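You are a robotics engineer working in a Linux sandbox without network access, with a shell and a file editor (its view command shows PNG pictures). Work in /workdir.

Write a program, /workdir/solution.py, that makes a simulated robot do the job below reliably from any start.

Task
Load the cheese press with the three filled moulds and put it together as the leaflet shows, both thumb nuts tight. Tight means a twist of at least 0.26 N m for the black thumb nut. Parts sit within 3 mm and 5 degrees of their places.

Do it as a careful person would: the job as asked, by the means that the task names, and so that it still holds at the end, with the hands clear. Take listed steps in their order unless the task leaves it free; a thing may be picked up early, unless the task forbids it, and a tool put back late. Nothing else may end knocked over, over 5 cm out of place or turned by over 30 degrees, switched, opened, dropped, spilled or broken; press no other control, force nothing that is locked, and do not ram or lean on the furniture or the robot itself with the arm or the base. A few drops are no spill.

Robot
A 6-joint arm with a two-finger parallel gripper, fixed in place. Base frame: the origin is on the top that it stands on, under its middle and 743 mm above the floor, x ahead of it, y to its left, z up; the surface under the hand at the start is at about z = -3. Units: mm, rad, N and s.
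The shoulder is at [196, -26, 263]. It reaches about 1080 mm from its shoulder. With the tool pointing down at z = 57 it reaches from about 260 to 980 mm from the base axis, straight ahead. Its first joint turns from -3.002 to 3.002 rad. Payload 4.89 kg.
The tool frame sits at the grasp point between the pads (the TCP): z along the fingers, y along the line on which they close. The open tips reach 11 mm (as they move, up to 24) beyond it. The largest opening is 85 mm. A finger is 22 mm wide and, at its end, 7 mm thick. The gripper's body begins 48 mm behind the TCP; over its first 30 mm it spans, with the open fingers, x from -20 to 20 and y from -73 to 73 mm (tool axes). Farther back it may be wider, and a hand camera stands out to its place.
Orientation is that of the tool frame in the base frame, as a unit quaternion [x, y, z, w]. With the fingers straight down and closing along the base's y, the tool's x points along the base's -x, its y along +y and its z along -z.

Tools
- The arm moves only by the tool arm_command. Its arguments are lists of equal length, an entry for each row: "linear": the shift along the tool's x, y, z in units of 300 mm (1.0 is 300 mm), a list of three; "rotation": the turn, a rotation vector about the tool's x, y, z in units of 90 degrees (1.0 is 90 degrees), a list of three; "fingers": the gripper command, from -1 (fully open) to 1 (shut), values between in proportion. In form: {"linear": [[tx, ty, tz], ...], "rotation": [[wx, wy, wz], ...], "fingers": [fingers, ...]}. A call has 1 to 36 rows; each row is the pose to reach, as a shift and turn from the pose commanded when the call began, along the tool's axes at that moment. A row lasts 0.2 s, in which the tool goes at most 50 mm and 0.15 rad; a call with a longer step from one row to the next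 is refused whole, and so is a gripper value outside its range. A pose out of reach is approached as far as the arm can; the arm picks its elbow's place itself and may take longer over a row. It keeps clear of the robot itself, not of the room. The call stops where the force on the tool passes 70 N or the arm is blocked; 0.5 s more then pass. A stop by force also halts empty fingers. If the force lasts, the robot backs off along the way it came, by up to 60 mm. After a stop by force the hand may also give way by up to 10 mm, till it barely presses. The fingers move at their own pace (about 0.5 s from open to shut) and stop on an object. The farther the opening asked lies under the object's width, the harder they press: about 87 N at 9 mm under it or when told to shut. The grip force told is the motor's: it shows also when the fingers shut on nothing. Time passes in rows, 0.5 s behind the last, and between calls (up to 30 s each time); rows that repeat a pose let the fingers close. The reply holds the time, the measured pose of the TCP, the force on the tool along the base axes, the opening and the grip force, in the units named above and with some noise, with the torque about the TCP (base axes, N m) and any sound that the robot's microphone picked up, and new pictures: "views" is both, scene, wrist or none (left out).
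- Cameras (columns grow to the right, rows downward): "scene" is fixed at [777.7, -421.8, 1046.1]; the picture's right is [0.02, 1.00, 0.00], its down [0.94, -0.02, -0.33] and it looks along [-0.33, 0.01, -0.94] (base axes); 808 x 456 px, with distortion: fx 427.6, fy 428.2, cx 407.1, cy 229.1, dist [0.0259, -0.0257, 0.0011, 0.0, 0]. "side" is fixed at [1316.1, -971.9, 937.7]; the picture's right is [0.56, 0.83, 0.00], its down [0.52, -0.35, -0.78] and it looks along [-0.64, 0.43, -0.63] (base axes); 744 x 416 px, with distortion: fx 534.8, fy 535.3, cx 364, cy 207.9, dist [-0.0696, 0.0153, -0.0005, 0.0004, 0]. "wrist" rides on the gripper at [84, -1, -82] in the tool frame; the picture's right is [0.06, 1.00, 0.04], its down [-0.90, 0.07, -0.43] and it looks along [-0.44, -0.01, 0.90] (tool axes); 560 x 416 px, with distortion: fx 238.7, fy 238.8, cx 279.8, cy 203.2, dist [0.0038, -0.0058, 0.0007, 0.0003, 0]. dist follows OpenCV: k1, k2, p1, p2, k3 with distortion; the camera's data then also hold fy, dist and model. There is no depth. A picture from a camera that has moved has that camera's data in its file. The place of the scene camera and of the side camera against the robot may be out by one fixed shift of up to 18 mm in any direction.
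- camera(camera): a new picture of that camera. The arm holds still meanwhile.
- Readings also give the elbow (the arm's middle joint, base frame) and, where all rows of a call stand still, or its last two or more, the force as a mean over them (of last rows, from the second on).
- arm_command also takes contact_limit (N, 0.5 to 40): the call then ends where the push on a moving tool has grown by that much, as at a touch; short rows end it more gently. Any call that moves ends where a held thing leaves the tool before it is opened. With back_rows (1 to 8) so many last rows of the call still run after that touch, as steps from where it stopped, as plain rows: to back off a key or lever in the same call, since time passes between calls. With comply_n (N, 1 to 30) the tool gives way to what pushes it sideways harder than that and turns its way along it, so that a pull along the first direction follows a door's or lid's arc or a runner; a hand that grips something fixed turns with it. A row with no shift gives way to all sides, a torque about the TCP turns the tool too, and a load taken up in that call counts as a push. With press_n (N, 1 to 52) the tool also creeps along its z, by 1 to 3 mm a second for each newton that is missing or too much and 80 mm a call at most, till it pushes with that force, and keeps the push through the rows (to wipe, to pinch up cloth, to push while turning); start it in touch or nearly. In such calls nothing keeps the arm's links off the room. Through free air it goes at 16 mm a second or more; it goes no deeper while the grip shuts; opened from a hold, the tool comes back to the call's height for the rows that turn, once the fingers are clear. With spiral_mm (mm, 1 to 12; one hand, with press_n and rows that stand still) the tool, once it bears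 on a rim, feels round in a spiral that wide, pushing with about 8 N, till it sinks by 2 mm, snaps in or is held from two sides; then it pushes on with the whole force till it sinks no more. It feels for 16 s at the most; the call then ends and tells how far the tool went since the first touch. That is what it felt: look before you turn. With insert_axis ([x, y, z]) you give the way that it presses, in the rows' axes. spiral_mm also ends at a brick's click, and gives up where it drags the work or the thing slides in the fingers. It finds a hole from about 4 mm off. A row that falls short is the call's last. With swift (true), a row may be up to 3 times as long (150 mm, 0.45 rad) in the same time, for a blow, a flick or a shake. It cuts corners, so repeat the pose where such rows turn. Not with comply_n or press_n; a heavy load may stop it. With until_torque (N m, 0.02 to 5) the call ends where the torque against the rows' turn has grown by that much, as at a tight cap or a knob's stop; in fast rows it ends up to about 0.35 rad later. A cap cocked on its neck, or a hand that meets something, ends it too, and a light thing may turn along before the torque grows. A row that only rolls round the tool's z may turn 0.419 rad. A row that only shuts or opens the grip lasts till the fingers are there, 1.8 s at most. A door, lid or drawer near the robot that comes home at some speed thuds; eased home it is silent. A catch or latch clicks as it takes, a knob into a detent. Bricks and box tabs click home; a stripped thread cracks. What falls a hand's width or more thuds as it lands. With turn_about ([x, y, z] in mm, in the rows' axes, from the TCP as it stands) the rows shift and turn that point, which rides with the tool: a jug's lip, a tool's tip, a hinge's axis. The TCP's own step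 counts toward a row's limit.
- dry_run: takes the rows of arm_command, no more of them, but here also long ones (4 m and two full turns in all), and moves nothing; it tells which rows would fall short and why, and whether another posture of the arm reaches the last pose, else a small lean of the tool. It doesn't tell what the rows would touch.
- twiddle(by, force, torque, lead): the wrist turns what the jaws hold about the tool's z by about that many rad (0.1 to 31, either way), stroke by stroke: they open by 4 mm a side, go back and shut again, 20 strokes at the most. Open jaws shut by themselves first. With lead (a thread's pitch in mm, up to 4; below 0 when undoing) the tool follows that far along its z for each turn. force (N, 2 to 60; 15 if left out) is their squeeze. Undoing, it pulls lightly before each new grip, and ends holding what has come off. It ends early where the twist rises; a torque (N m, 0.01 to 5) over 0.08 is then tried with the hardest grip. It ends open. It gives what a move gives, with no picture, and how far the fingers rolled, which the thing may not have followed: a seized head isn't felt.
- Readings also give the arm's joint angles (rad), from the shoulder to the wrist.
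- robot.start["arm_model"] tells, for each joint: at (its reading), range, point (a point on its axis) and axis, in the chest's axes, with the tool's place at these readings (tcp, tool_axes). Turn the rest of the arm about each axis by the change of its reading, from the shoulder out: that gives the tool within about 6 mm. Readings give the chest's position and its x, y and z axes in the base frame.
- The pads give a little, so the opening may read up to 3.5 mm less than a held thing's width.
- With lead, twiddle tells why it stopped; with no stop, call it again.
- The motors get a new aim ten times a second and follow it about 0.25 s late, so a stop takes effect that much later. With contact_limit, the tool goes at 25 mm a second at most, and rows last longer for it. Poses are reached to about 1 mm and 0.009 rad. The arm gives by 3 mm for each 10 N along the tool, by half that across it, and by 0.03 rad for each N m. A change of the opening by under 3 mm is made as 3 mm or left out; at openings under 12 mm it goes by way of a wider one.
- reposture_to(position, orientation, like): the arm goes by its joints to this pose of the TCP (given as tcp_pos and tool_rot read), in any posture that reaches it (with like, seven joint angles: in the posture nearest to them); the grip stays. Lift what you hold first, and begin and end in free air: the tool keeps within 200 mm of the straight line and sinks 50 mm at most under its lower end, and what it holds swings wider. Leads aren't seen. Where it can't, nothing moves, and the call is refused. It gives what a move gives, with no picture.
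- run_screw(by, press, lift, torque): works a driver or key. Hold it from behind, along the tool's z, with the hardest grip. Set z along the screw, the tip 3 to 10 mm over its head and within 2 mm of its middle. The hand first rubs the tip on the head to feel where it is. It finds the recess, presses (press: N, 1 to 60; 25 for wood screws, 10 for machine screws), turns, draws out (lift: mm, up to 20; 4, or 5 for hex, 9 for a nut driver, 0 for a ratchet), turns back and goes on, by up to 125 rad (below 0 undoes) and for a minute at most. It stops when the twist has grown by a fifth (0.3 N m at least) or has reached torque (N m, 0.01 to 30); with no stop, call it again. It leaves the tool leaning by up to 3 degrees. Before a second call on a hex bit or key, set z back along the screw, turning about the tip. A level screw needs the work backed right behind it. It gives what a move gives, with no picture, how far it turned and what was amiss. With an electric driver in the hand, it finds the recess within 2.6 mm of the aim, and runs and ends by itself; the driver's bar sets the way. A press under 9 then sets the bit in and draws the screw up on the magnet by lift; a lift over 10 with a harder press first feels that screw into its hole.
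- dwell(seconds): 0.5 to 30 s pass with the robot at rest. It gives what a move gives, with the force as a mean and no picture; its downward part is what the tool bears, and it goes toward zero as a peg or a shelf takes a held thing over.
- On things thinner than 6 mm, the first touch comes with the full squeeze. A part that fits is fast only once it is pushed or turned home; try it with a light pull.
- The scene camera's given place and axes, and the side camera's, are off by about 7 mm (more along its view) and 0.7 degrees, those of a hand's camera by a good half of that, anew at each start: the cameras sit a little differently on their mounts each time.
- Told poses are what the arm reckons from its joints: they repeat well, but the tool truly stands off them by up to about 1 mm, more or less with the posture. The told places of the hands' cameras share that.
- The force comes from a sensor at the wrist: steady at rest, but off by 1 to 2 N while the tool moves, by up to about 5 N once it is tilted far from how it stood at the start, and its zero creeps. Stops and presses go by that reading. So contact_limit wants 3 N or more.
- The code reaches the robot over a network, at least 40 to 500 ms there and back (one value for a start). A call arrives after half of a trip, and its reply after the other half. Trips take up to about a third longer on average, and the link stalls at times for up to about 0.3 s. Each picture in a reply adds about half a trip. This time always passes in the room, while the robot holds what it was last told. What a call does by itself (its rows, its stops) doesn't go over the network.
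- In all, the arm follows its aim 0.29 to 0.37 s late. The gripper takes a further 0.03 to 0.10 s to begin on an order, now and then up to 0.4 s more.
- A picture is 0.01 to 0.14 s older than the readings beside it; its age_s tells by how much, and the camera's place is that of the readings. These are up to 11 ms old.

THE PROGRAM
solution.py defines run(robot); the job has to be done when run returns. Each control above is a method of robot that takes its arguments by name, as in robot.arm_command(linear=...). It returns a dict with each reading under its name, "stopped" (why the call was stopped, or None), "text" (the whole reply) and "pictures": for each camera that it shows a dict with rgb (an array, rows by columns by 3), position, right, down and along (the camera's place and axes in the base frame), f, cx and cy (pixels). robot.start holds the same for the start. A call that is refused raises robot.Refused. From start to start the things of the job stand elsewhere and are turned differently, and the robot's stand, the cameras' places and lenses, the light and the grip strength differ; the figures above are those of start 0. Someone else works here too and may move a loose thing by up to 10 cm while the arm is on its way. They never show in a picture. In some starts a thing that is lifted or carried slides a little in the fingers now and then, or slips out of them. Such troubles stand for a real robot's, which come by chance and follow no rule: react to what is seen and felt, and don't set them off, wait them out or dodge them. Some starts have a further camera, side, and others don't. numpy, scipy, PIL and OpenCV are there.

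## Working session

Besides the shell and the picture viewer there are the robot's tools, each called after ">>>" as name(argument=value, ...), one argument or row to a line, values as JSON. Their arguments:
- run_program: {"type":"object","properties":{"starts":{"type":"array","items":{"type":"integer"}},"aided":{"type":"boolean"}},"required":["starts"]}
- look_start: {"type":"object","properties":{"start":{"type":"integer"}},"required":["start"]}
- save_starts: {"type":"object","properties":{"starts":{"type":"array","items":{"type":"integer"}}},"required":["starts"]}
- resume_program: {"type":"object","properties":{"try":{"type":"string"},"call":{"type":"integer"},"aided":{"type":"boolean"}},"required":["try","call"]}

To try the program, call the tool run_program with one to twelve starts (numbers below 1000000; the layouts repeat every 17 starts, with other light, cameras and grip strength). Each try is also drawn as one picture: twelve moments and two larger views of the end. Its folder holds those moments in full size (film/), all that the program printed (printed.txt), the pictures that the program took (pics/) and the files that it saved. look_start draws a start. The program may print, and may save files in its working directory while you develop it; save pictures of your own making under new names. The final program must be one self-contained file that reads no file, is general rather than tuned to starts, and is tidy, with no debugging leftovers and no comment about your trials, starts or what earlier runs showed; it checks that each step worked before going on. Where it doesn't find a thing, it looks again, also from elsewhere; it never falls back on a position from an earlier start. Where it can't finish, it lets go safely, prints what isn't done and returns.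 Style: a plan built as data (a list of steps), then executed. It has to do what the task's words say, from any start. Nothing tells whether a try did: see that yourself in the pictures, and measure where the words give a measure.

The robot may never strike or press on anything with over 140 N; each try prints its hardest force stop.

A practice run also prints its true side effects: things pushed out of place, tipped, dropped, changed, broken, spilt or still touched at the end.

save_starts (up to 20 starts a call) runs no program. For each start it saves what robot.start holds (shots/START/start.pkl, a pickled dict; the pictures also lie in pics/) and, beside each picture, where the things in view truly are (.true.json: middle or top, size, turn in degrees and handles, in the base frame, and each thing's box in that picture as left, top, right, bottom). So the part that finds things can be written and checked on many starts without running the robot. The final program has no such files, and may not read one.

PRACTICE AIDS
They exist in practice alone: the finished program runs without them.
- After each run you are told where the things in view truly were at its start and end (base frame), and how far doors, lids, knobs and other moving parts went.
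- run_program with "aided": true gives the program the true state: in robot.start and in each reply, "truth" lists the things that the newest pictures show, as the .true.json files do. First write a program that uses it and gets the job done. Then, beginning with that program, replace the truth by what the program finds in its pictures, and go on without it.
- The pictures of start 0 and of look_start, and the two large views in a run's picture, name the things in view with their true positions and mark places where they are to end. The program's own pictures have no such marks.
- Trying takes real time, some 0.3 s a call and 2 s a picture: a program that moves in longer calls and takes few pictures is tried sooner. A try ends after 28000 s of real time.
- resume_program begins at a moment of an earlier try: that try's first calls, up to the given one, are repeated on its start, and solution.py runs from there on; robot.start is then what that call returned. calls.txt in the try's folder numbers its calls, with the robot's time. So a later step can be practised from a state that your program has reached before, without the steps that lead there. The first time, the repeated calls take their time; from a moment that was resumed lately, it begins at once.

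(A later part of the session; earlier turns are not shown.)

>>> run_program(
  starts=[0,1,2,3,6,8,11,15],
  aided=true,
)

```text
start 0: the program ran to its end; ended at 837 s after 506 calls; force stops 0; side effects: none; picture: runs/017_start0/film.png
truly, at the start (base frame, mm): cheese press base middle [534.0, -468.0, 74.0], turned -167.0 degrees; filled cheese mould middle [459.0, -822.0, 29.0], turned -68.0 degrees; blue follower middle [531.0, -853.0, 19.0], turned 170.0 degrees; filled cheese mould middle [484.0, -746.0, 29.0], turned 70.0 degrees; blue follower middle [551.0, -782.0, 19.0], turned -124.0 degrees; filled cheese mould middle [488.0, -661.0, 29.0], turned 152.0 degrees; blue follower middle [561.0, -666.0, 19.0], turned 115.0 degrees; wooden press bar middle [585.0, -199.0, 21.0], turned 0.0 degrees; steel top bar middle [594.0, -132.0, 16.0], turned -179.0 degrees; white drip block middle [595.0, -262.0, 13.0], turned -4.0 degrees; red spring middle [443.0, 48.0, 12.0], turned 72.0 degrees; red spring middle [523.0, -62.0, 19.0], turned 76.0 degrees; black thumb nut middle [612.0, -6.0, 9.0], turned 19.0 degrees; black thumb nut middle [676.0, -89.0, 16.0], turned 25.0 degrees; cheese press leaflet middle [221.0, -453.0, 124.0], turned 100.0 degrees
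truly, at the end (base frame, mm): cheese press base middle [546.0, -489.0, 74.0], turned -166.0 degrees; filled cheese mould middle [608.0, -473.0, 42.0], turned 57.0 degrees; blue follower middle [608.0, -474.0, 72.0], turned -176.0 degrees; filled cheese mould middle [485.0, -505.0, 42.0], turned 124.0 degrees; blue follower middle [485.0, -504.0, 72.0], turned 71.0 degrees; filled cheese mould middle [546.0, -489.0, 42.0], turned 146.0 degrees; blue follower middle [547.0, -490.0, 72.0], turned 119.0 degrees; wooden press bar middle [546.0, -489.0, 97.0], turned 14.0 degrees; steel top bar middle [546.0, -489.0, 137.0], turned -165.0 degrees; white drip block middle [546.0, -489.0, 15.0], turned 14.0 degrees; red spring middle [656.0, -461.0, 120.0], turned 6.0 degrees; red spring middle [436.0, -516.0, 120.0], turned 140.0 degrees; black thumb nut middle [436.0, -517.0, 152.0], turned -40.0 degrees; black thumb nut middle [656.0, -460.0, 152.0], turned 75.0 degrees; press parts board middle [589.0, -166.0, 7.0], turned 86.0 degrees; steel curd tray middle [515.0, -743.0, 3.0], turned 81.0 degrees
 r=f(self,*a,**k)
           ~^^^^^^^^^^^^^
  File "solution.py", line 1387, in grip_nut
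    self.travel(shifted(wound(), 45 * UP))
    ~~~~~~~~~~~^^^^^^^^^^^^^^^^^^^^^^^^^^^
  File "solution.py", line 1507, in g
    try: r=f(self,*a,**k)
           ~^^^^^^^^^^^^^
  File "solution.py", line 889, in travel
    raise Trouble("there is no way to a pose")
<run_path>.Trouble: there is no way to a pose

start 1: the program ran to its end; ended at 869 s after 534 calls; force stops 0; side effects: none; picture: runs/017_start1/film.png
truly, at the start (base frame, mm): cheese press base middle [641.0, -163.0, 72.0], turned 149.0 degrees; filled cheese mould middle [331.0, -360.0, 25.0], turned 162.0 degrees; blue follower middle [468.0, -496.0, 10.0], turned 139.0 degrees; filled cheese mould middle [477.0, -244.0, 25.0], turned 107.0 degrees; blue follower middle [422.0, -361.0, 14.0], turned 165.0 degrees; filled cheese mould middle [403.0, -269.0, 25.0], turned -89.0 degrees; blue follower middle [588.0, -368.0, 10.0], turned 82.0 degrees; wooden press bar middle [844.0, 103.0, 17.0], turned -46.0 degrees; steel top bar middle [892.0, 123.0, 12.0], turned 132.0 degrees; white drip block middle [777.0, 52.0, 8.0], turned -55.0 degrees; red spring middle [914.0, 288.0, 7.0], turned 115.0 degrees; red spring middle [933.0, 184.0, 15.0], turned 155.0 degrees; black thumb nut middle [948.0, 129.0, 12.0], turned 109.0 degrees; black thumb nut middle [1008.0, 103.0, 12.0], turned -19.0 degrees; press parts board middle [861.0, 99.0, 2.0], turned 38.0 degrees; cheese press leaflet middle [391.0, 49.0, 123.0], turned 37.0 degrees
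truly, at the end (base frame, mm): cheese press base middle [636.0, -163.0, 72.0], turned 142.0 degrees; filled cheese mould middle [689.0, -203.0, 38.0], turned -57.0 degrees; blue follower middle [689.0, -203.0, 70.0], turned -89.0 degrees; filled cheese mould middle [584.0, -122.0, 38.0], turned -1.0 degrees; blue follower middle [585.0, -123.0, 71.0], turned 86.0 degrees; filled cheese mould middle [637.0, -163.0, 38.0], turned -67.0 degrees; blue follower middle [637.0, -162.0, 71.0], turned 94.0 degrees; wooden press bar middle [637.0, -163.0, 97.0], turned -38.0 degrees; steel top bar middle [637.0, -163.0, 139.0], turned 142.0 degrees; white drip block middle [637.0, -163.0, 10.0], turned -38.0 degrees; red spring middle [543.0, -89.0, 121.0], turned 67.0 degrees; red spring middle [731.0, -236.0, 120.0], turned 24.0 degrees; black thumb nut middle [730.0, -237.0, 154.0], turned -136.0 degrees; black thumb nut middle [542.0, -89.0, 155.0], turned -84.0 degrees; cheese press leaflet middle [395.0, 37.0, 123.0], turned 39.0 degrees; steel curd tray middle [429.0, -304.0, -2.0], turned 60.0 degrees
 r=f(self,*a,**k)
           ~^^^^^^^^^^^^^
  File "solution.py", line 1387, in grip_nut
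    self.travel(shifted(wound(), 45 * UP))
    ~~~~~~~~~~~^^^^^^^^^^^^^^^^^^^^^^^^^^^
  File "solution.py", line 1507, in g
    try: r=f(self,*a,**k)
           ~^^^^^^^^^^^^^
  File "solution.py", line 889, in travel
    raise Trouble("there is no way to a pose")
<run_path>.Trouble: there is no way to a pose

start 2: the program ran to its end; ended at 430 s after 227 calls; force stops 0; side effects: none; picture: runs/017_start2/film.png
truly, at the start (base frame, mm): cheese press base middle [567.0, -455.0, 82.0], turned 168.0 degrees; filled cheese mould middle [517.0, -805.0, 33.0], turned -145.0 degrees; blue follower middle [591.0, -786.0, 22.0], turned 71.0 degrees; filled cheese mould middle [532.0, -709.0, 33.0], turned -58.0 degrees; blue follower middle [534.0, -632.0, 22.0], turned 1.0 degrees; filled cheese mould middle [706.0, -738.0, 29.0], turned 55.0 degrees; blue follower middle [581.0, -667.0, 22.0], turned 100.0 degrees; wooden press bar middle [569.0, -119.0, 25.0], turned 10.0 degrees; steel top bar middle [549.0, -61.0, 20.0], turned 10.0 degrees; white drip block middle [578.0, -198.0, 16.0], turned 14.0 degrees; red spring middle [334.0, 83.0, 15.0], turned 134.0 degrees; red spring middle [420.0, -1.0, 23.0], turned 105.0 degrees; black thumb nut middle [546.0, 24.0, 20.0], turned -13.0 degrees; black thumb nut middle [608.0, 10.0, 20.0], turned -146.0 degrees; press parts board middle [555.0, -102.0, 9.0], turned 104.0 degrees
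truly, at the end (base frame, mm): cheese press base middle [567.0, -455.0, 82.0], turned 168.0 degrees; filled cheese mould middle [635.0, -469.0, 47.0], turned -26.0 degrees; blue follower middle [500.0, -441.0, 81.0], turned -108.0 degrees; filled cheese mould middle [568.0, -456.0, 47.0], turned -49.0 degrees; blue follower middle [568.0, -456.0, 81.0], turned 10.0 degrees; filled cheese mould middle [500.0, -442.0, 47.0], turned -56.0 degrees; blue follower middle [635.0, -469.0, 81.0], turned -72.0 degrees; wooden press bar middle [567.0, -455.0, 108.0], turned -11.0 degrees; steel top bar middle [549.0, -61.0, 20.0], turned 10.0 degrees; white drip block middle [567.0, -455.0, 18.0], turned -12.0 degrees; red spring middle [334.0, 83.0, 15.0], turned 134.0 degrees; red spring middle [420.0, -1.0, 23.0], turned 105.0 degrees; black thumb nut middle [546.0, 24.0, 20.0], turned -13.0 degrees; black thumb nut middle [608.0, 10.0, 20.0], turned -146.0 degrees; press parts board middle [555.0, -102.0, 9.0], turned 104.0 degrees
~~~~~~~~^^^^^^
  File "solution.py", line 1507, in g
    try: r=f(self,*a,**k)
           ~^^^^^^^^^^^^^
  File "solution.py", line 1168, in take
    thing = self.approach(step)
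  File "solution.py", line 1507, in g
    try: r=f(self,*a,**k)
           ~^^^^^^^^^^^^^
  File "solution.py", line 1148, in approach
    raise Trouble(f"no {kind.name} was found")
<run_path>.Trouble: no spring was found

start 3: the program ran to its end; ended at 832 s after 233 calls; force stops 0; side effects: none; picture: runs/017_start3/film.png
truly, at the start (base frame, mm): cheese press base middle [524.0, -297.0, 87.0], turned -54.0 degrees; filled cheese mould middle [201.0, -513.0, 35.0], turned 161.0 degrees; blue follower middle [204.0, -577.0, 23.0], turned 73.0 degrees; filled cheese mould middle [275.0, -496.0, 35.0], turned 76.0 degrees; blue follower middle [295.0, -640.0, 19.0], turned -102.0 degrees; filled cheese mould middle [302.0, -392.0, 35.0], turned 28.0 degrees; blue follower middle [430.0, -517.0, 19.0], turned 59.0 degrees; wooden press bar middle [705.0, -123.0, 26.0], turned -50.0 degrees; steel top bar middle [756.0, -81.0, 21.0], turned -50.0 degrees; white drip block middle [643.0, -160.0, 17.0], turned -50.0 degrees; red spring middle [758.0, 175.0, 16.0], turned -145.0 degrees; red spring middle [856.0, -57.0, 24.0], turned 158.0 degrees; black thumb nut middle [718.0, 36.0, 21.0], turned -171.0 degrees; black thumb nut middle [862.0, -129.0, 21.0], turned -120.0 degrees; steel curd tray middle [267.0, -486.0, 4.0], turned 38.0 degrees; cheese press leaflet middle [395.0, -4.0, 122.0], turned 52.0 degrees
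truly, at the end (base frame, mm): cheese press base middle [524.0, -297.0, 87.0], turned -54.0 degrees; filled cheese mould middle [567.0, -356.0, 50.0], turned 28.0 degrees; blue follower middle [205.0, -578.0, 23.0], turned 73.0 degrees; filled cheese mould middle [350.0, -465.0, 29.0], turned 34.0 degrees; blue follower middle [295.0, -640.0, 19.0], turned -102.0 degrees; filled cheese mould middle [524.0, -297.0, 50.0], turned 55.0 degrees; blue follower middle [430.0, -517.0, 19.0], turned 59.0 degrees; wooden press bar middle [705.0, -123.0, 26.0], turned -50.0 degrees; steel top bar middle [756.0, -81.0, 21.0], turned -50.0 degrees; white drip block middle [524.0, -297.0, 19.0], turned -54.0 degrees; red spring middle [758.0, 175.0, 16.0], turned -145.0 degrees; red spring middle [856.0, -57.0, 24.0], turned 158.0 degrees; black thumb nut middle [718.0, 36.0, 21.0], turned -171.0 degrees; black thumb nut middle [862.0, -129.0, 21.0], turned -120.0 degrees; press parts board middle [723.0, -108.0, 10.0], turned 40.0 degrees
~~~~~~~~~^^^^^^
  File "solution.py", line 1507, in g
    try: r=f(self,*a,**k)
           ~^^^^^^^^^^^^^
  File "solution.py", line 1168, in take
    thing = self.approach(step)
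  File "solution.py", line 1507, in g
    try: r=f(self,*a,**k)
           ~^^^^^^^^^^^^^
  File "solution.py", line 1148, in approach
    raise Trouble(f"no {kind.name} was found")
<run_path>.Trouble: no mould was found

start 6: the program ran to its end; ended at 830 s after 345 calls; force stops 0; side effects: none; picture: runs/017_start6/film.png
truly, at the start (base frame, mm): cheese press base middle [479.0, -541.0, 68.0], turned 107.0 degrees; filled cheese mould middle [556.0, -850.0, 19.0], turned -15.0 degrees; blue follower middle [399.0, -886.0, 12.0], turned -176.0 degrees; filled cheese mould middle [367.0, -838.0, 23.0], turned 42.0 degrees; blue follower middle [453.0, -839.0, 12.0], turned 62.0 degrees; filled cheese mould middle [384.0, -761.0, 23.0], turned -20.0 degrees; blue follower middle [495.0, -785.0, 12.0], turned 67.0 degrees; wooden press bar middle [470.0, -270.0, 15.0], turned 167.0 degrees; steel top bar middle [488.0, -211.0, 10.0], turned 176.0 degrees; white drip block middle [471.0, -341.0, 6.0], turned -7.0 degrees; red spring middle [403.0, -31.0, 5.0], turned -113.0 degrees; red spring middle [416.0, -141.0, 13.0], turned -38.0 degrees; black thumb nut middle [510.0, -66.0, 3.0], turned 94.0 degrees; black thumb nut middle [601.0, -145.0, 10.0], turned 33.0 degrees; cheese press leaflet middle [179.0, -501.0, 119.0], turned 88.0 degrees
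truly, at the end (base frame, mm): cheese press base middle [479.0, -541.0, 68.0], turned 107.0 degrees; filled cheese mould middle [459.0, -480.0, 36.0], turned 132.0 degrees; blue follower middle [460.0, -481.0, 67.0], turned -69.0 degrees; filled cheese mould middle [480.0, -542.0, 36.0], turned 39.0 degrees; blue follower middle [498.0, -604.0, 67.0], turned 49.0 degrees; filled cheese mould middle [499.0, -603.0, 36.0], turned -132.0 degrees; blue follower middle [479.0, -542.0, 67.0], turned 74.0 degrees; wooden press bar middle [479.0, -542.0, 93.0], turned 108.0 degrees; steel top bar middle [488.0, -211.0, 10.0], turned 176.0 degrees; white drip block middle [479.0, -542.0, 8.0], turned 108.0 degrees; red spring middle [403.0, -31.0, 5.0], turned -113.0 degrees; red spring middle [416.0, -141.0, 13.0], turned -38.0 degrees; black thumb nut middle [510.0, -66.0, 3.0], turned 94.0 degrees; black thumb nut middle [601.0, -145.0, 10.0], turned 33.0 degrees; press parts board middle [483.0, -248.0, 0.0], turned 83.0 degrees
~~~~~~~~^^^^^^
  File "solution.py", line 1507, in g
    try: r=f(self,*a,**k)
           ~^^^^^^^^^^^^^
  File "solution.py", line 1168, in take
    thing = self.approach(step)
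  File "solution.py", line 1507, in g
    try: r=f(self,*a,**k)
           ~^^^^^^^^^^^^^
  File "solution.py", line 1148, in approach
    raise Trouble(f"no {kind.name} was found")
<run_path>.Trouble: no spring was found

start 8: the program ran to its end; ended at 1065 s after 638 calls; force stops 0; side effects: none; picture: runs/017_start8/film.png
truly, at the start (base frame, mm): cheese press base middle [565.0, -439.0, 73.0], turned -175.0 degrees; filled cheese mould middle [537.0, -755.0, 28.0], turned -123.0 degrees; blue follower middle [611.0, -755.0, 18.0], turned 33.0 degrees; filled cheese mould middle [733.0, -744.0, 24.0], turned -130.0 degrees; blue follower middle [712.0, -546.0, 14.0], turned -107.0 degrees; filled cheese mould middle [529.0, -593.0, 28.0], turned 55.0 degrees; blue follower middle [602.0, -586.0, 18.0], turned -80.0 degrees; wooden press bar middle [526.0, -114.0, 20.0], turned -9.0 degrees; steel top bar middle [541.0, -49.0, 16.0], turned 171.0 degrees; white drip block middle [583.0, -202.0, 12.0], turned -179.0 degrees; red spring middle [427.0, 84.0, 11.0], turned 12.0 degrees; red spring middle [488.0, 10.0, 19.0], turned -60.0 degrees; black thumb nut middle [571.0, -2.0, 16.0], turned 122.0 degrees; black thumb nut middle [622.0, 19.0, 16.0], turned -75.0 degrees; press parts board middle [538.0, -88.0, 6.0], turned 89.0 degrees
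truly, at the end (base frame, mm): cheese press base middle [570.0, -443.0, 73.0], turned -172.0 degrees; filled cheese mould middle [571.0, -443.0, 41.0], turned -125.0 degrees; blue follower middle [633.0, -434.0, 72.0], turned 160.0 degrees; filled cheese mould middle [508.0, -452.0, 41.0], turned 98.0 degrees; blue follower middle [508.0, -453.0, 72.0], turned 54.0 degrees; filled cheese mould middle [634.0, -435.0, 41.0], turned -98.0 degrees; blue follower middle [570.0, -444.0, 72.0], turned -72.0 degrees; wooden press bar middle [570.0, -443.0, 97.0], turned 8.0 degrees; steel top bar middle [570.0, -443.0, 137.0], turned -172.0 degrees; white drip block middle [570.0, -443.0, 14.0], turned -172.0 degrees; red spring middle [683.0, -429.0, 119.0], turned 50.0 degrees; red spring middle [457.0, -459.0, 119.0], turned -99.0 degrees; black thumb nut middle [683.0, -427.0, 152.0], turned 121.0 degrees; black thumb nut middle [457.0, -458.0, 152.0], turned -124.0 degrees; steel curd tray middle [580.0, -682.0, 2.0], turned 100.0 degrees; cheese press leaflet middle [288.0, -509.0, 122.0], turned 91.0 degrees
 r=f(self,*a,**k)
           ~^^^^^^^^^^^^^
  File "solution.py", line 1387, in grip_nut
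    self.travel(shifted(wound(), 45 * UP))
    ~~~~~~~~~~~^^^^^^^^^^^^^^^^^^^^^^^^^^^
  File "solution.py", line 1507, in g
    try: r=f(self,*a,**k)
           ~^^^^^^^^^^^^^
  File "solution.py", line 889, in travel
    raise Trouble("there is no way to a pose")
<run_path>.Trouble: there is no way to a pose

start 11: the program ran to its end; ended at 879 s after 370 calls; force stops 0; side effects: none; picture: runs/017_start11/film.png
truly, at the start (base frame, mm): cheese press base middle [668.0, -179.0, 79.0], turned 148.0 degrees; filled cheese mould middle [389.0, -307.0, 28.0], turned 88.0 degrees; blue follower middle [386.0, -409.0, 17.0], turned -65.0 degrees; filled cheese mould middle [552.0, -414.0, 24.0], turned -116.0 degrees; blue follower middle [486.0, -329.0, 17.0], turned -46.0 degrees; filled cheese mould middle [427.0, -230.0, 28.0], turned 0.0 degrees; blue follower middle [473.0, -482.0, 13.0], turned -138.0 degrees; wooden press bar middle [865.0, 10.0, 20.0], turned -48.0 degrees; steel top bar middle [897.0, 61.0, 15.0], turned -53.0 degrees; white drip block middle [797.0, -38.0, 11.0], turned -49.0 degrees; red spring middle [897.0, 292.0, 10.0], turned 151.0 degrees; red spring middle [934.0, 145.0, 18.0], turned -143.0 degrees; black thumb nut middle [952.0, 92.0, 15.0], turned 42.0 degrees; black thumb nut middle [1004.0, 48.0, 15.0], turned -64.0 degrees; cheese press leaflet middle [470.0, 104.0, 122.0], turned 32.0 degrees; steel curd tray middle [409.0, -320.0, -1.0], turned 37.0 degrees
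truly, at the end (base frame, mm): cheese press base middle [668.0, -179.0, 79.0], turned 148.0 degrees; filled cheese mould middle [728.0, -215.0, 43.0], turned -94.0 degrees; blue follower middle [609.0, -142.0, 77.0], turned -136.0 degrees; filled cheese mould middle [668.0, -178.0, 43.0], turned -88.0 degrees; blue follower middle [668.0, -178.0, 77.0], turned -17.0 degrees; filled cheese mould middle [608.0, -142.0, 43.0], turned -92.0 degrees; blue follower middle [728.0, -215.0, 77.0], turned 1.0 degrees; wooden press bar middle [667.0, -178.0, 105.0], turned -32.0 degrees; steel top bar middle [897.0, 61.0, 15.0], turned -53.0 degrees; white drip block middle [668.0, -179.0, 13.0], turned -32.0 degrees; red spring middle [715.0, 253.0, 3.0], turned -143.0 degrees; red spring middle [774.0, -246.0, 130.0], turned -89.0 degrees; black thumb nut middle [952.0, 92.0, 15.0], turned 42.0 degrees; black thumb nut middle [1004.0, 48.0, 15.0], turned -64.0 degrees; press parts board middle [872.0, 28.0, 4.0], turned 46.0 degrees; cheese press leaflet middle [470.0, 104.0, 122.0], turned 32.0 degrees
~~~~~~~~^^^^^^
  File "solution.py", line 1507, in g
    try: r=f(self,*a,**k)
           ~^^^^^^^^^^^^^
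  File "solution.py", line 1168, in take
    thing = self.approach(step)
  File "solution.py", line 1507, in g
    try: r=f(self,*a,**k)
           ~^^^^^^^^^^^^^
  File "solution.py", line 1148, in approach
    raise Trouble(f"no {kind.name} was found")
<run_path>.Trouble: no spring was found

start 15: the program ran to its end; ended at 923 s after 514 calls; force stops 0; side effects: none; picture: runs/017_start15/film.png
truly, at the start (base frame, mm): cheese press base middle [538.0, -329.0, 79.0], turned -167.0 degrees; filled cheese mould middle [436.0, -711.0, 33.0], turned 1.0 degrees; blue follower middle [532.0, -682.0, 22.0], turned 46.0 degrees; filled cheese mould middle [497.0, -594.0, 33.0], turned -120.0 degrees; blue follower middle [669.0, -619.0, 18.0], turned -41.0 degrees; filled cheese mould middle [529.0, -535.0, 33.0], turned -126.0 degrees; blue follower middle [663.0, -538.0, 18.0], turned -24.0 degrees; wooden press bar middle [522.0, -58.0, 25.0], turned -7.0 degrees; steel top bar middle [522.0, 8.0, 20.0], turned -2.0 degrees; white drip block middle [508.0, -168.0, 15.0], turned -5.0 degrees; red spring middle [398.0, 57.0, 23.0], turned 119.0 degrees; red spring middle [654.0, 122.0, 15.0], turned -85.0 degrees; black thumb nut middle [584.0, 68.0, 20.0], turned -135.0 degrees; black thumb nut middle [633.0, 83.0, 20.0], turned -100.0 degrees; press parts board middle [523.0, -27.0, 10.0], turned 92.0 degrees
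truly, at the end (base frame, mm): cheese press base middle [544.0, -327.0, 79.0], turned -165.0 degrees; filled cheese mould middle [607.0, -311.0, 46.0], turned -85.0 degrees; blue follower middle [544.0, -327.0, 78.0], turned 61.0 degrees; filled cheese mould middle [481.0, -344.0, 46.0], turned -155.0 degrees; blue follower middle [606.0, -311.0, 78.0], turned -156.0 degrees; filled cheese mould middle [544.0, -327.0, 46.0], turned -101.0 degrees; blue follower middle [482.0, -344.0, 78.0], turned 91.0 degrees; wooden press bar middle [544.0, -327.0, 104.0], turned 15.0 degrees; steel top bar middle [545.0, -327.0, 145.0], turned 15.0 degrees; white drip block middle [544.0, -327.0, 18.0], turned 15.0 degrees; red spring middle [656.0, -297.0, 127.0], turned 71.0 degrees; red spring middle [430.0, -357.0, 126.0], turned -35.0 degrees; black thumb nut middle [657.0, -297.0, 160.0], turned 56.0 degrees; black thumb nut middle [431.0, -357.0, 160.0], turned -72.0 degrees; press parts board middle [523.0, -27.0, 10.0], turned 92.0 degrees
 r=f(self,*a,**k)
           ~^^^^^^^^^^^^^
  File "solution.py", line 1387, in grip_nut
    self.travel(shifted(wound(), 45 * UP))
    ~~~~~~~~~~~^^^^^^^^^^^^^^^^^^^^^^^^^^^
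  File "solution.py", line 1507, in g
    try: r=f(self,*a,**k)
           ~^^^^^^^^^^^^^
  File "solution.py", line 889, in travel
    raise Trouble("there is no way to a pose")
<run_path>.Trouble: there is no way to a pose
```

```bash
cd /workdir && ls && wc -l dev/*.py && cat build.sh && cat dev/a_head.py dev/b_arm.py
```

```text
__pycache__
build.sh
dev
pics
runs
shots
solution.py
start0
tmp
   82 dev/a_head.py
  163 dev/b_arm.py
  204 dev/c_shapes.py
  167 dev/d_see.py
   66 dev/debug.py
   28 dev/e1.py
   39 dev/e2.py
  130 dev/e_find.py
   16 dev/exp1.py
   18 dev/exp_head.py
  288 dev/f_cell.py
  444 dev/g_job.py
   23 dev/load.py
   33 dev/mini.py
 1701 total
#!/bin/bash
cd /workdir; cat dev/[a-z]_*.py > solution.py; [ "$1" = final ] || cat dev/debug.py >> solution.py; python3 -m py_compile solution.py
"""Loads the cheese press and puts it together in the order of its leaflet.

Lengths are in mm. A pose is a 4 x 4 matrix. A part's own frame has its origin in the middle of its
underside and x along its length. All parts share one scale, which is measured on the press base.
"""
import itertools
from collections import namedtuple

import cv2
import numpy as np
from scipy import ndimage
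from scipy.spatial.transform import Rotation

UP = np.array([0.0, 0.0, 1.0])


class Trouble(Exception):
    """A step did not work out."""


# ---------------------------------------------------------------------------------------- poses

def pose(at=(0, 0, 0), turn=(0, 0, 0)):
    T = np.eye(4)
    T[:3, :3] = cv2.Rodrigues(np.array(turn, float))[0]
    T[:3, 3] = at
    return T


def upright(at, yaw=0.0):
    return pose(at, (0, 0, yaw))


def hand(at, yaw, lean=0.0):
    """A tool pose with the fingers down and the camera toward yaw; a lean below 0 raises the camera."""
    return upright(at, yaw) @ pose(turn=(0, lean, 0)) @ np.diag([1.0, -1.0, -1.0, 1.0])


def inverse(T):
    out = np.eye(4)
    out[:3, :3] = T[:3, :3].T
    out[:3, 3] = -T[:3, 3] @ T[:3, :3]
    return out


def apply(T, points):
    return np.asarray(points, float) @ T[:3, :3].T + T[:3, 3]


def shifted(T, by):
    out = T.copy()
    out[:3, 3] += by
    return out


def turn_of(T):
    return Rotation.from_matrix(T[:3, :3]).as_rotvec()


def yaw_of(T):
    return np.arctan2(T[1, 0], T[0, 0])


def tilt_of(T):
    return np.arccos(np.clip(T[2, 2], -1, 1))


def wrap(angle, period=2 * np.pi):
    return (angle + period / 2) % period - period / 2


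def norm(v):
    return np.linalg.norm(v, axis=-1)


def unit(v):
    return v / np.maximum(norm(v), 1e-9)[..., None]


def heading(angle):
    return np.stack([np.cos(angle), np.sin(angle), np.zeros_like(angle)], -1)


# ------------------------------------------------------------------------------------------ arm

class Linkage:
    """The arm's links and limits in its elbow-up posture, taken from the robot's own model."""

    def __init__(self, start):
        model = start["arm_model"]
        chest = np.array(start["chest position"], float)
        point, axis = np.array(model["point"]) + chest, np.array(model["axis"])
        side = unit(axis[1])
        self.origin = point[0]
        self.upper = norm(np.cross(point[3] - point[1], side))
        self.fore = norm(np.cross(point[4] - point[3], side))
        self.upper_side, self.fore_side, self.wrist_side = (point[[1, 3, 6]] - point[0]) @ side
        self.wrist = norm(np.cross(point[6] - point[5], axis[6]))
        self.tool = (np.array(model["tcp"]) + chest - point[5]) @ axis[6]
        self.roll_limit = model["range"][6][1] - 0.08

    def solve(self, T, spare=8.0):
        """The last joint's angle and the links as (end, end, radius), or None out of reach."""
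        z = T[:3, 2]
        head = T[:3, 3] - self.tool * z
        out = head - self.origin
        if norm(out[:2]) < self.wrist_side + 100:
            return None
        pan = np.arctan2(out[1], out[0]) - np.arcsin(self.wrist_side / norm(out[:2]))
        ahead, side = heading(pan), heading(pan + np.pi / 2)
        if abs(side @ z) > 0.85:
            return None
        back = unit(np.cross(side, z))
        neck = head + self.wrist * back
        x, y = (neck - self.origin) @ ahead, neck[2] - self.origin[2]
        span = np.hypot(x, y)
        if not 150 < span < self.upper + self.fore - spare:
            return None
        lift = np.arctan2(y, x) + np.arccos((self.upper ** 2 + span ** 2 - self.fore ** 2) / (2 * self.upper * span))
        elbow = self.origin + self.upper * (np.cos(lift) * ahead + np.sin(lift) * UP)
        wrist = neck - (self.wrist_side - self.fore_side) * side
        links = [(self.origin + self.upper_side * side, elbow + self.upper_side * side, 62),
                 (elbow + self.upper_side * side, elbow + self.fore_side * side, 66),
                 (elbow + self.fore_side * side, wrist, 48), (wrist - 20 * side, neck, 50),
                 (neck + 20 * back, head, 50), (head - 20 * z, T[:3, 3] - 135 * z, 42)]
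        return np.arctan2(np.cross(back, T[:3, 0]) @ z, back @ T[:3, 0]), links

    def reaches(self, T, spare=8.0):
        state = self.solve(T, spare)
        return state is not None and abs(state[0]) < self.roll_limit

    def line(self, A, B, step):
        """Poses from A to B, turning the way that the last joint allows; None if there is no such way."""
        swing = np.cross(A[:3, 2], B[:3, 2])
        swing = unit(swing) * np.arctan2(norm(swing), A[:3, 2] @ B[:3, 2])
        roll = turn_of(inverse(pose(turn=swing) @ A) @ B)[2]
        first, last = self.solve(A, 0), self.solve(B, 2)
        if last is None or abs(last[0]) > self.roll_limit + 0.05:
            return None
        if first is not None:
            roll += 2 * np.pi * np.round((last[0] - first[0] - roll) / (2 * np.pi))
        way = B[:3, 3] - A[:3, 3]
        count = int(np.ceil(max(norm(way) / step, (norm(swing) + abs(roll)) / 0.14, 1)))
        poses = []
        for share in np.arange(1, count + 1) / count:
            T = pose(turn=share * swing) @ A @ pose(turn=(0, 0, share * roll))
            T[:3, 3] = A[:3, 3] + share * way
            poses.append(T)
        return poses


def line_distance(points, a, b):
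    share = np.clip((points - a) @ (b - a) / ((b - a) @ (b - a)), 0, 1)
    return norm(points - a - share[:, None] * (b - a))


class Arm:
    """Moves the tool and keeps the latest readings.

    T is the measured pose. Rows count from the commanded pose, which no reading tells: aim is its estimate.
    """

    def __init__(self, robot):
        self.robot = robot
        self.linkage = Linkage(robot.start)
        self.fingers = -1.0
        self.note(robot.start)

    def note(self, reply, aim=None):
        self.reply = reply
        self.T = pose(reply["tcp_pos"], Rotation.from_quat(reply["tool_rot"]).as_rotvec())
        self.force = np.array(reply.get("mean force", reply["wrist_force"]), float)
        self.moment = np.array(reply["moment"], float)
        self.opening, self.roll = reply["opening"], reply["joint angles"][6]
        noise = np.repeat([0.35 + 0.15 * norm(self.force), 0.003 + 0.02 * norm(self.moment)], 3)
        slopes = np.eye(6)
        slopes[:3, 3:] = np.cross(np.eye(3), self.T[:3, 3]).T
        slopes /= noise[:, None]
        if aim is None or norm((self.T - aim)[:3, 3]) > 4 + 0.4 * norm(self.force):
            self.aim, self.certainty = self.T, slopes.T @ slopes
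        elif norm((aim - self.aim)[:3, 3]) > 10:
            self.certainty = 0.85 * self.certainty + slopes.T @ slopes
            miss = np.r_[(self.T - aim)[:3, 3], turn_of(self.T @ inverse(aim))] / noise
            self.aim = pose(*np.linalg.solve(self.certainty, slopes.T @ miss).reshape(2, 3)) @ aim
        else:
            self.aim = aim

    def follow(self, poses, opening=None, **options):
        """Runs through the poses, a row each. False if it was stopped or fell short."""
        if opening is not None:
            self.fingers = float(np.clip(1 - opening / 42.5, -1, 1))
        for first in range(0, len(poses), 36):
            rows = [inverse(poses[first - 1] if first else self.aim) @ T for T in poses[first:first + 36]]
            turns = []
            for row in rows:
                turn = turn_of(row)
                other = turn - 2 * np.pi * unit(turn)
                turns.append(other if turns and norm(other - turns[-1]) < norm(turn - turns[-1]) else turn)
            reply = self.robot.arm_command(linear=[(row[:3, 3] / 300).tolist() for row in rows],
                                           rotation=[(turn / (np.pi / 2)).tolist() for turn in turns],
                                           fingers=[self.fingers] * len(rows), **options)
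            goal = self.aim @ pose(rows[-1][:3, 3], turns[-1])
            pressed = "press_n" in options
            self.note(reply, None if reply["stopped"] or pressed else goal)
            if reply["stopped"] or (norm((goal - self.T)[:3, 3]) > 15 and not pressed):
                return False
        return True

    def move(self, *goals, step=40.0, **options):
        poses = [self.aim]
        for goal in goals:
            leg = self.linkage.line(poses[-1], goal, step)
            if leg is None:
                raise Trouble("a pose is out of reach")
            poses += leg
        return self.follow(poses[1:] + poses[-1:], **options)

    def shift(self, by, step=40.0, **options):
        count = int(np.ceil(max(norm(np.asarray(by, float)) / step, 1)))
        return self.follow([shifted(self.aim, np.multiply(by, k / count)) for k in range(1, count + 1)], **options)

    def twist(self, angle, step=0.4, **options):
        count = int(np.ceil(max(abs(angle) / step, 1)))
        return self.follow([self.aim @ upright((0, 0, 0), angle * k / count) for k in range(1, count + 1)], **options)

    def rest(self, rows=2, **options):
        return self.follow([self.aim] * rows, **options)

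    def grips(self, width):
        """Whether the fingers press on something of that width."""
        return -4.5 < self.opening - width < 3.5 and self.reply["gripper_force"] > 5

    def hides(self, eye, points, T=None):
        """Which points the arm covers, seen from the eye."""
        T = self.T if T is None else T
        state = self.linkage.solve(T, -5)
        links = (state[1] if state else []) + [(T[:3, 3], apply(T, (0, 0, -130)), 65),
                                               (self.linkage.origin * (1, 1, 0), self.linkage.origin, 130)]
        rays = unit(points - eye)
        hidden = np.zeros(len(points), bool)
        for a, b, radius in links:
            for ball in np.linspace(a, b, 2 + int(norm(b - a) / 40)) - eye:
                hidden |= rays @ ball > np.sqrt(max(ball @ ball - (radius + 12) ** 2, 0))
        return hidden
```

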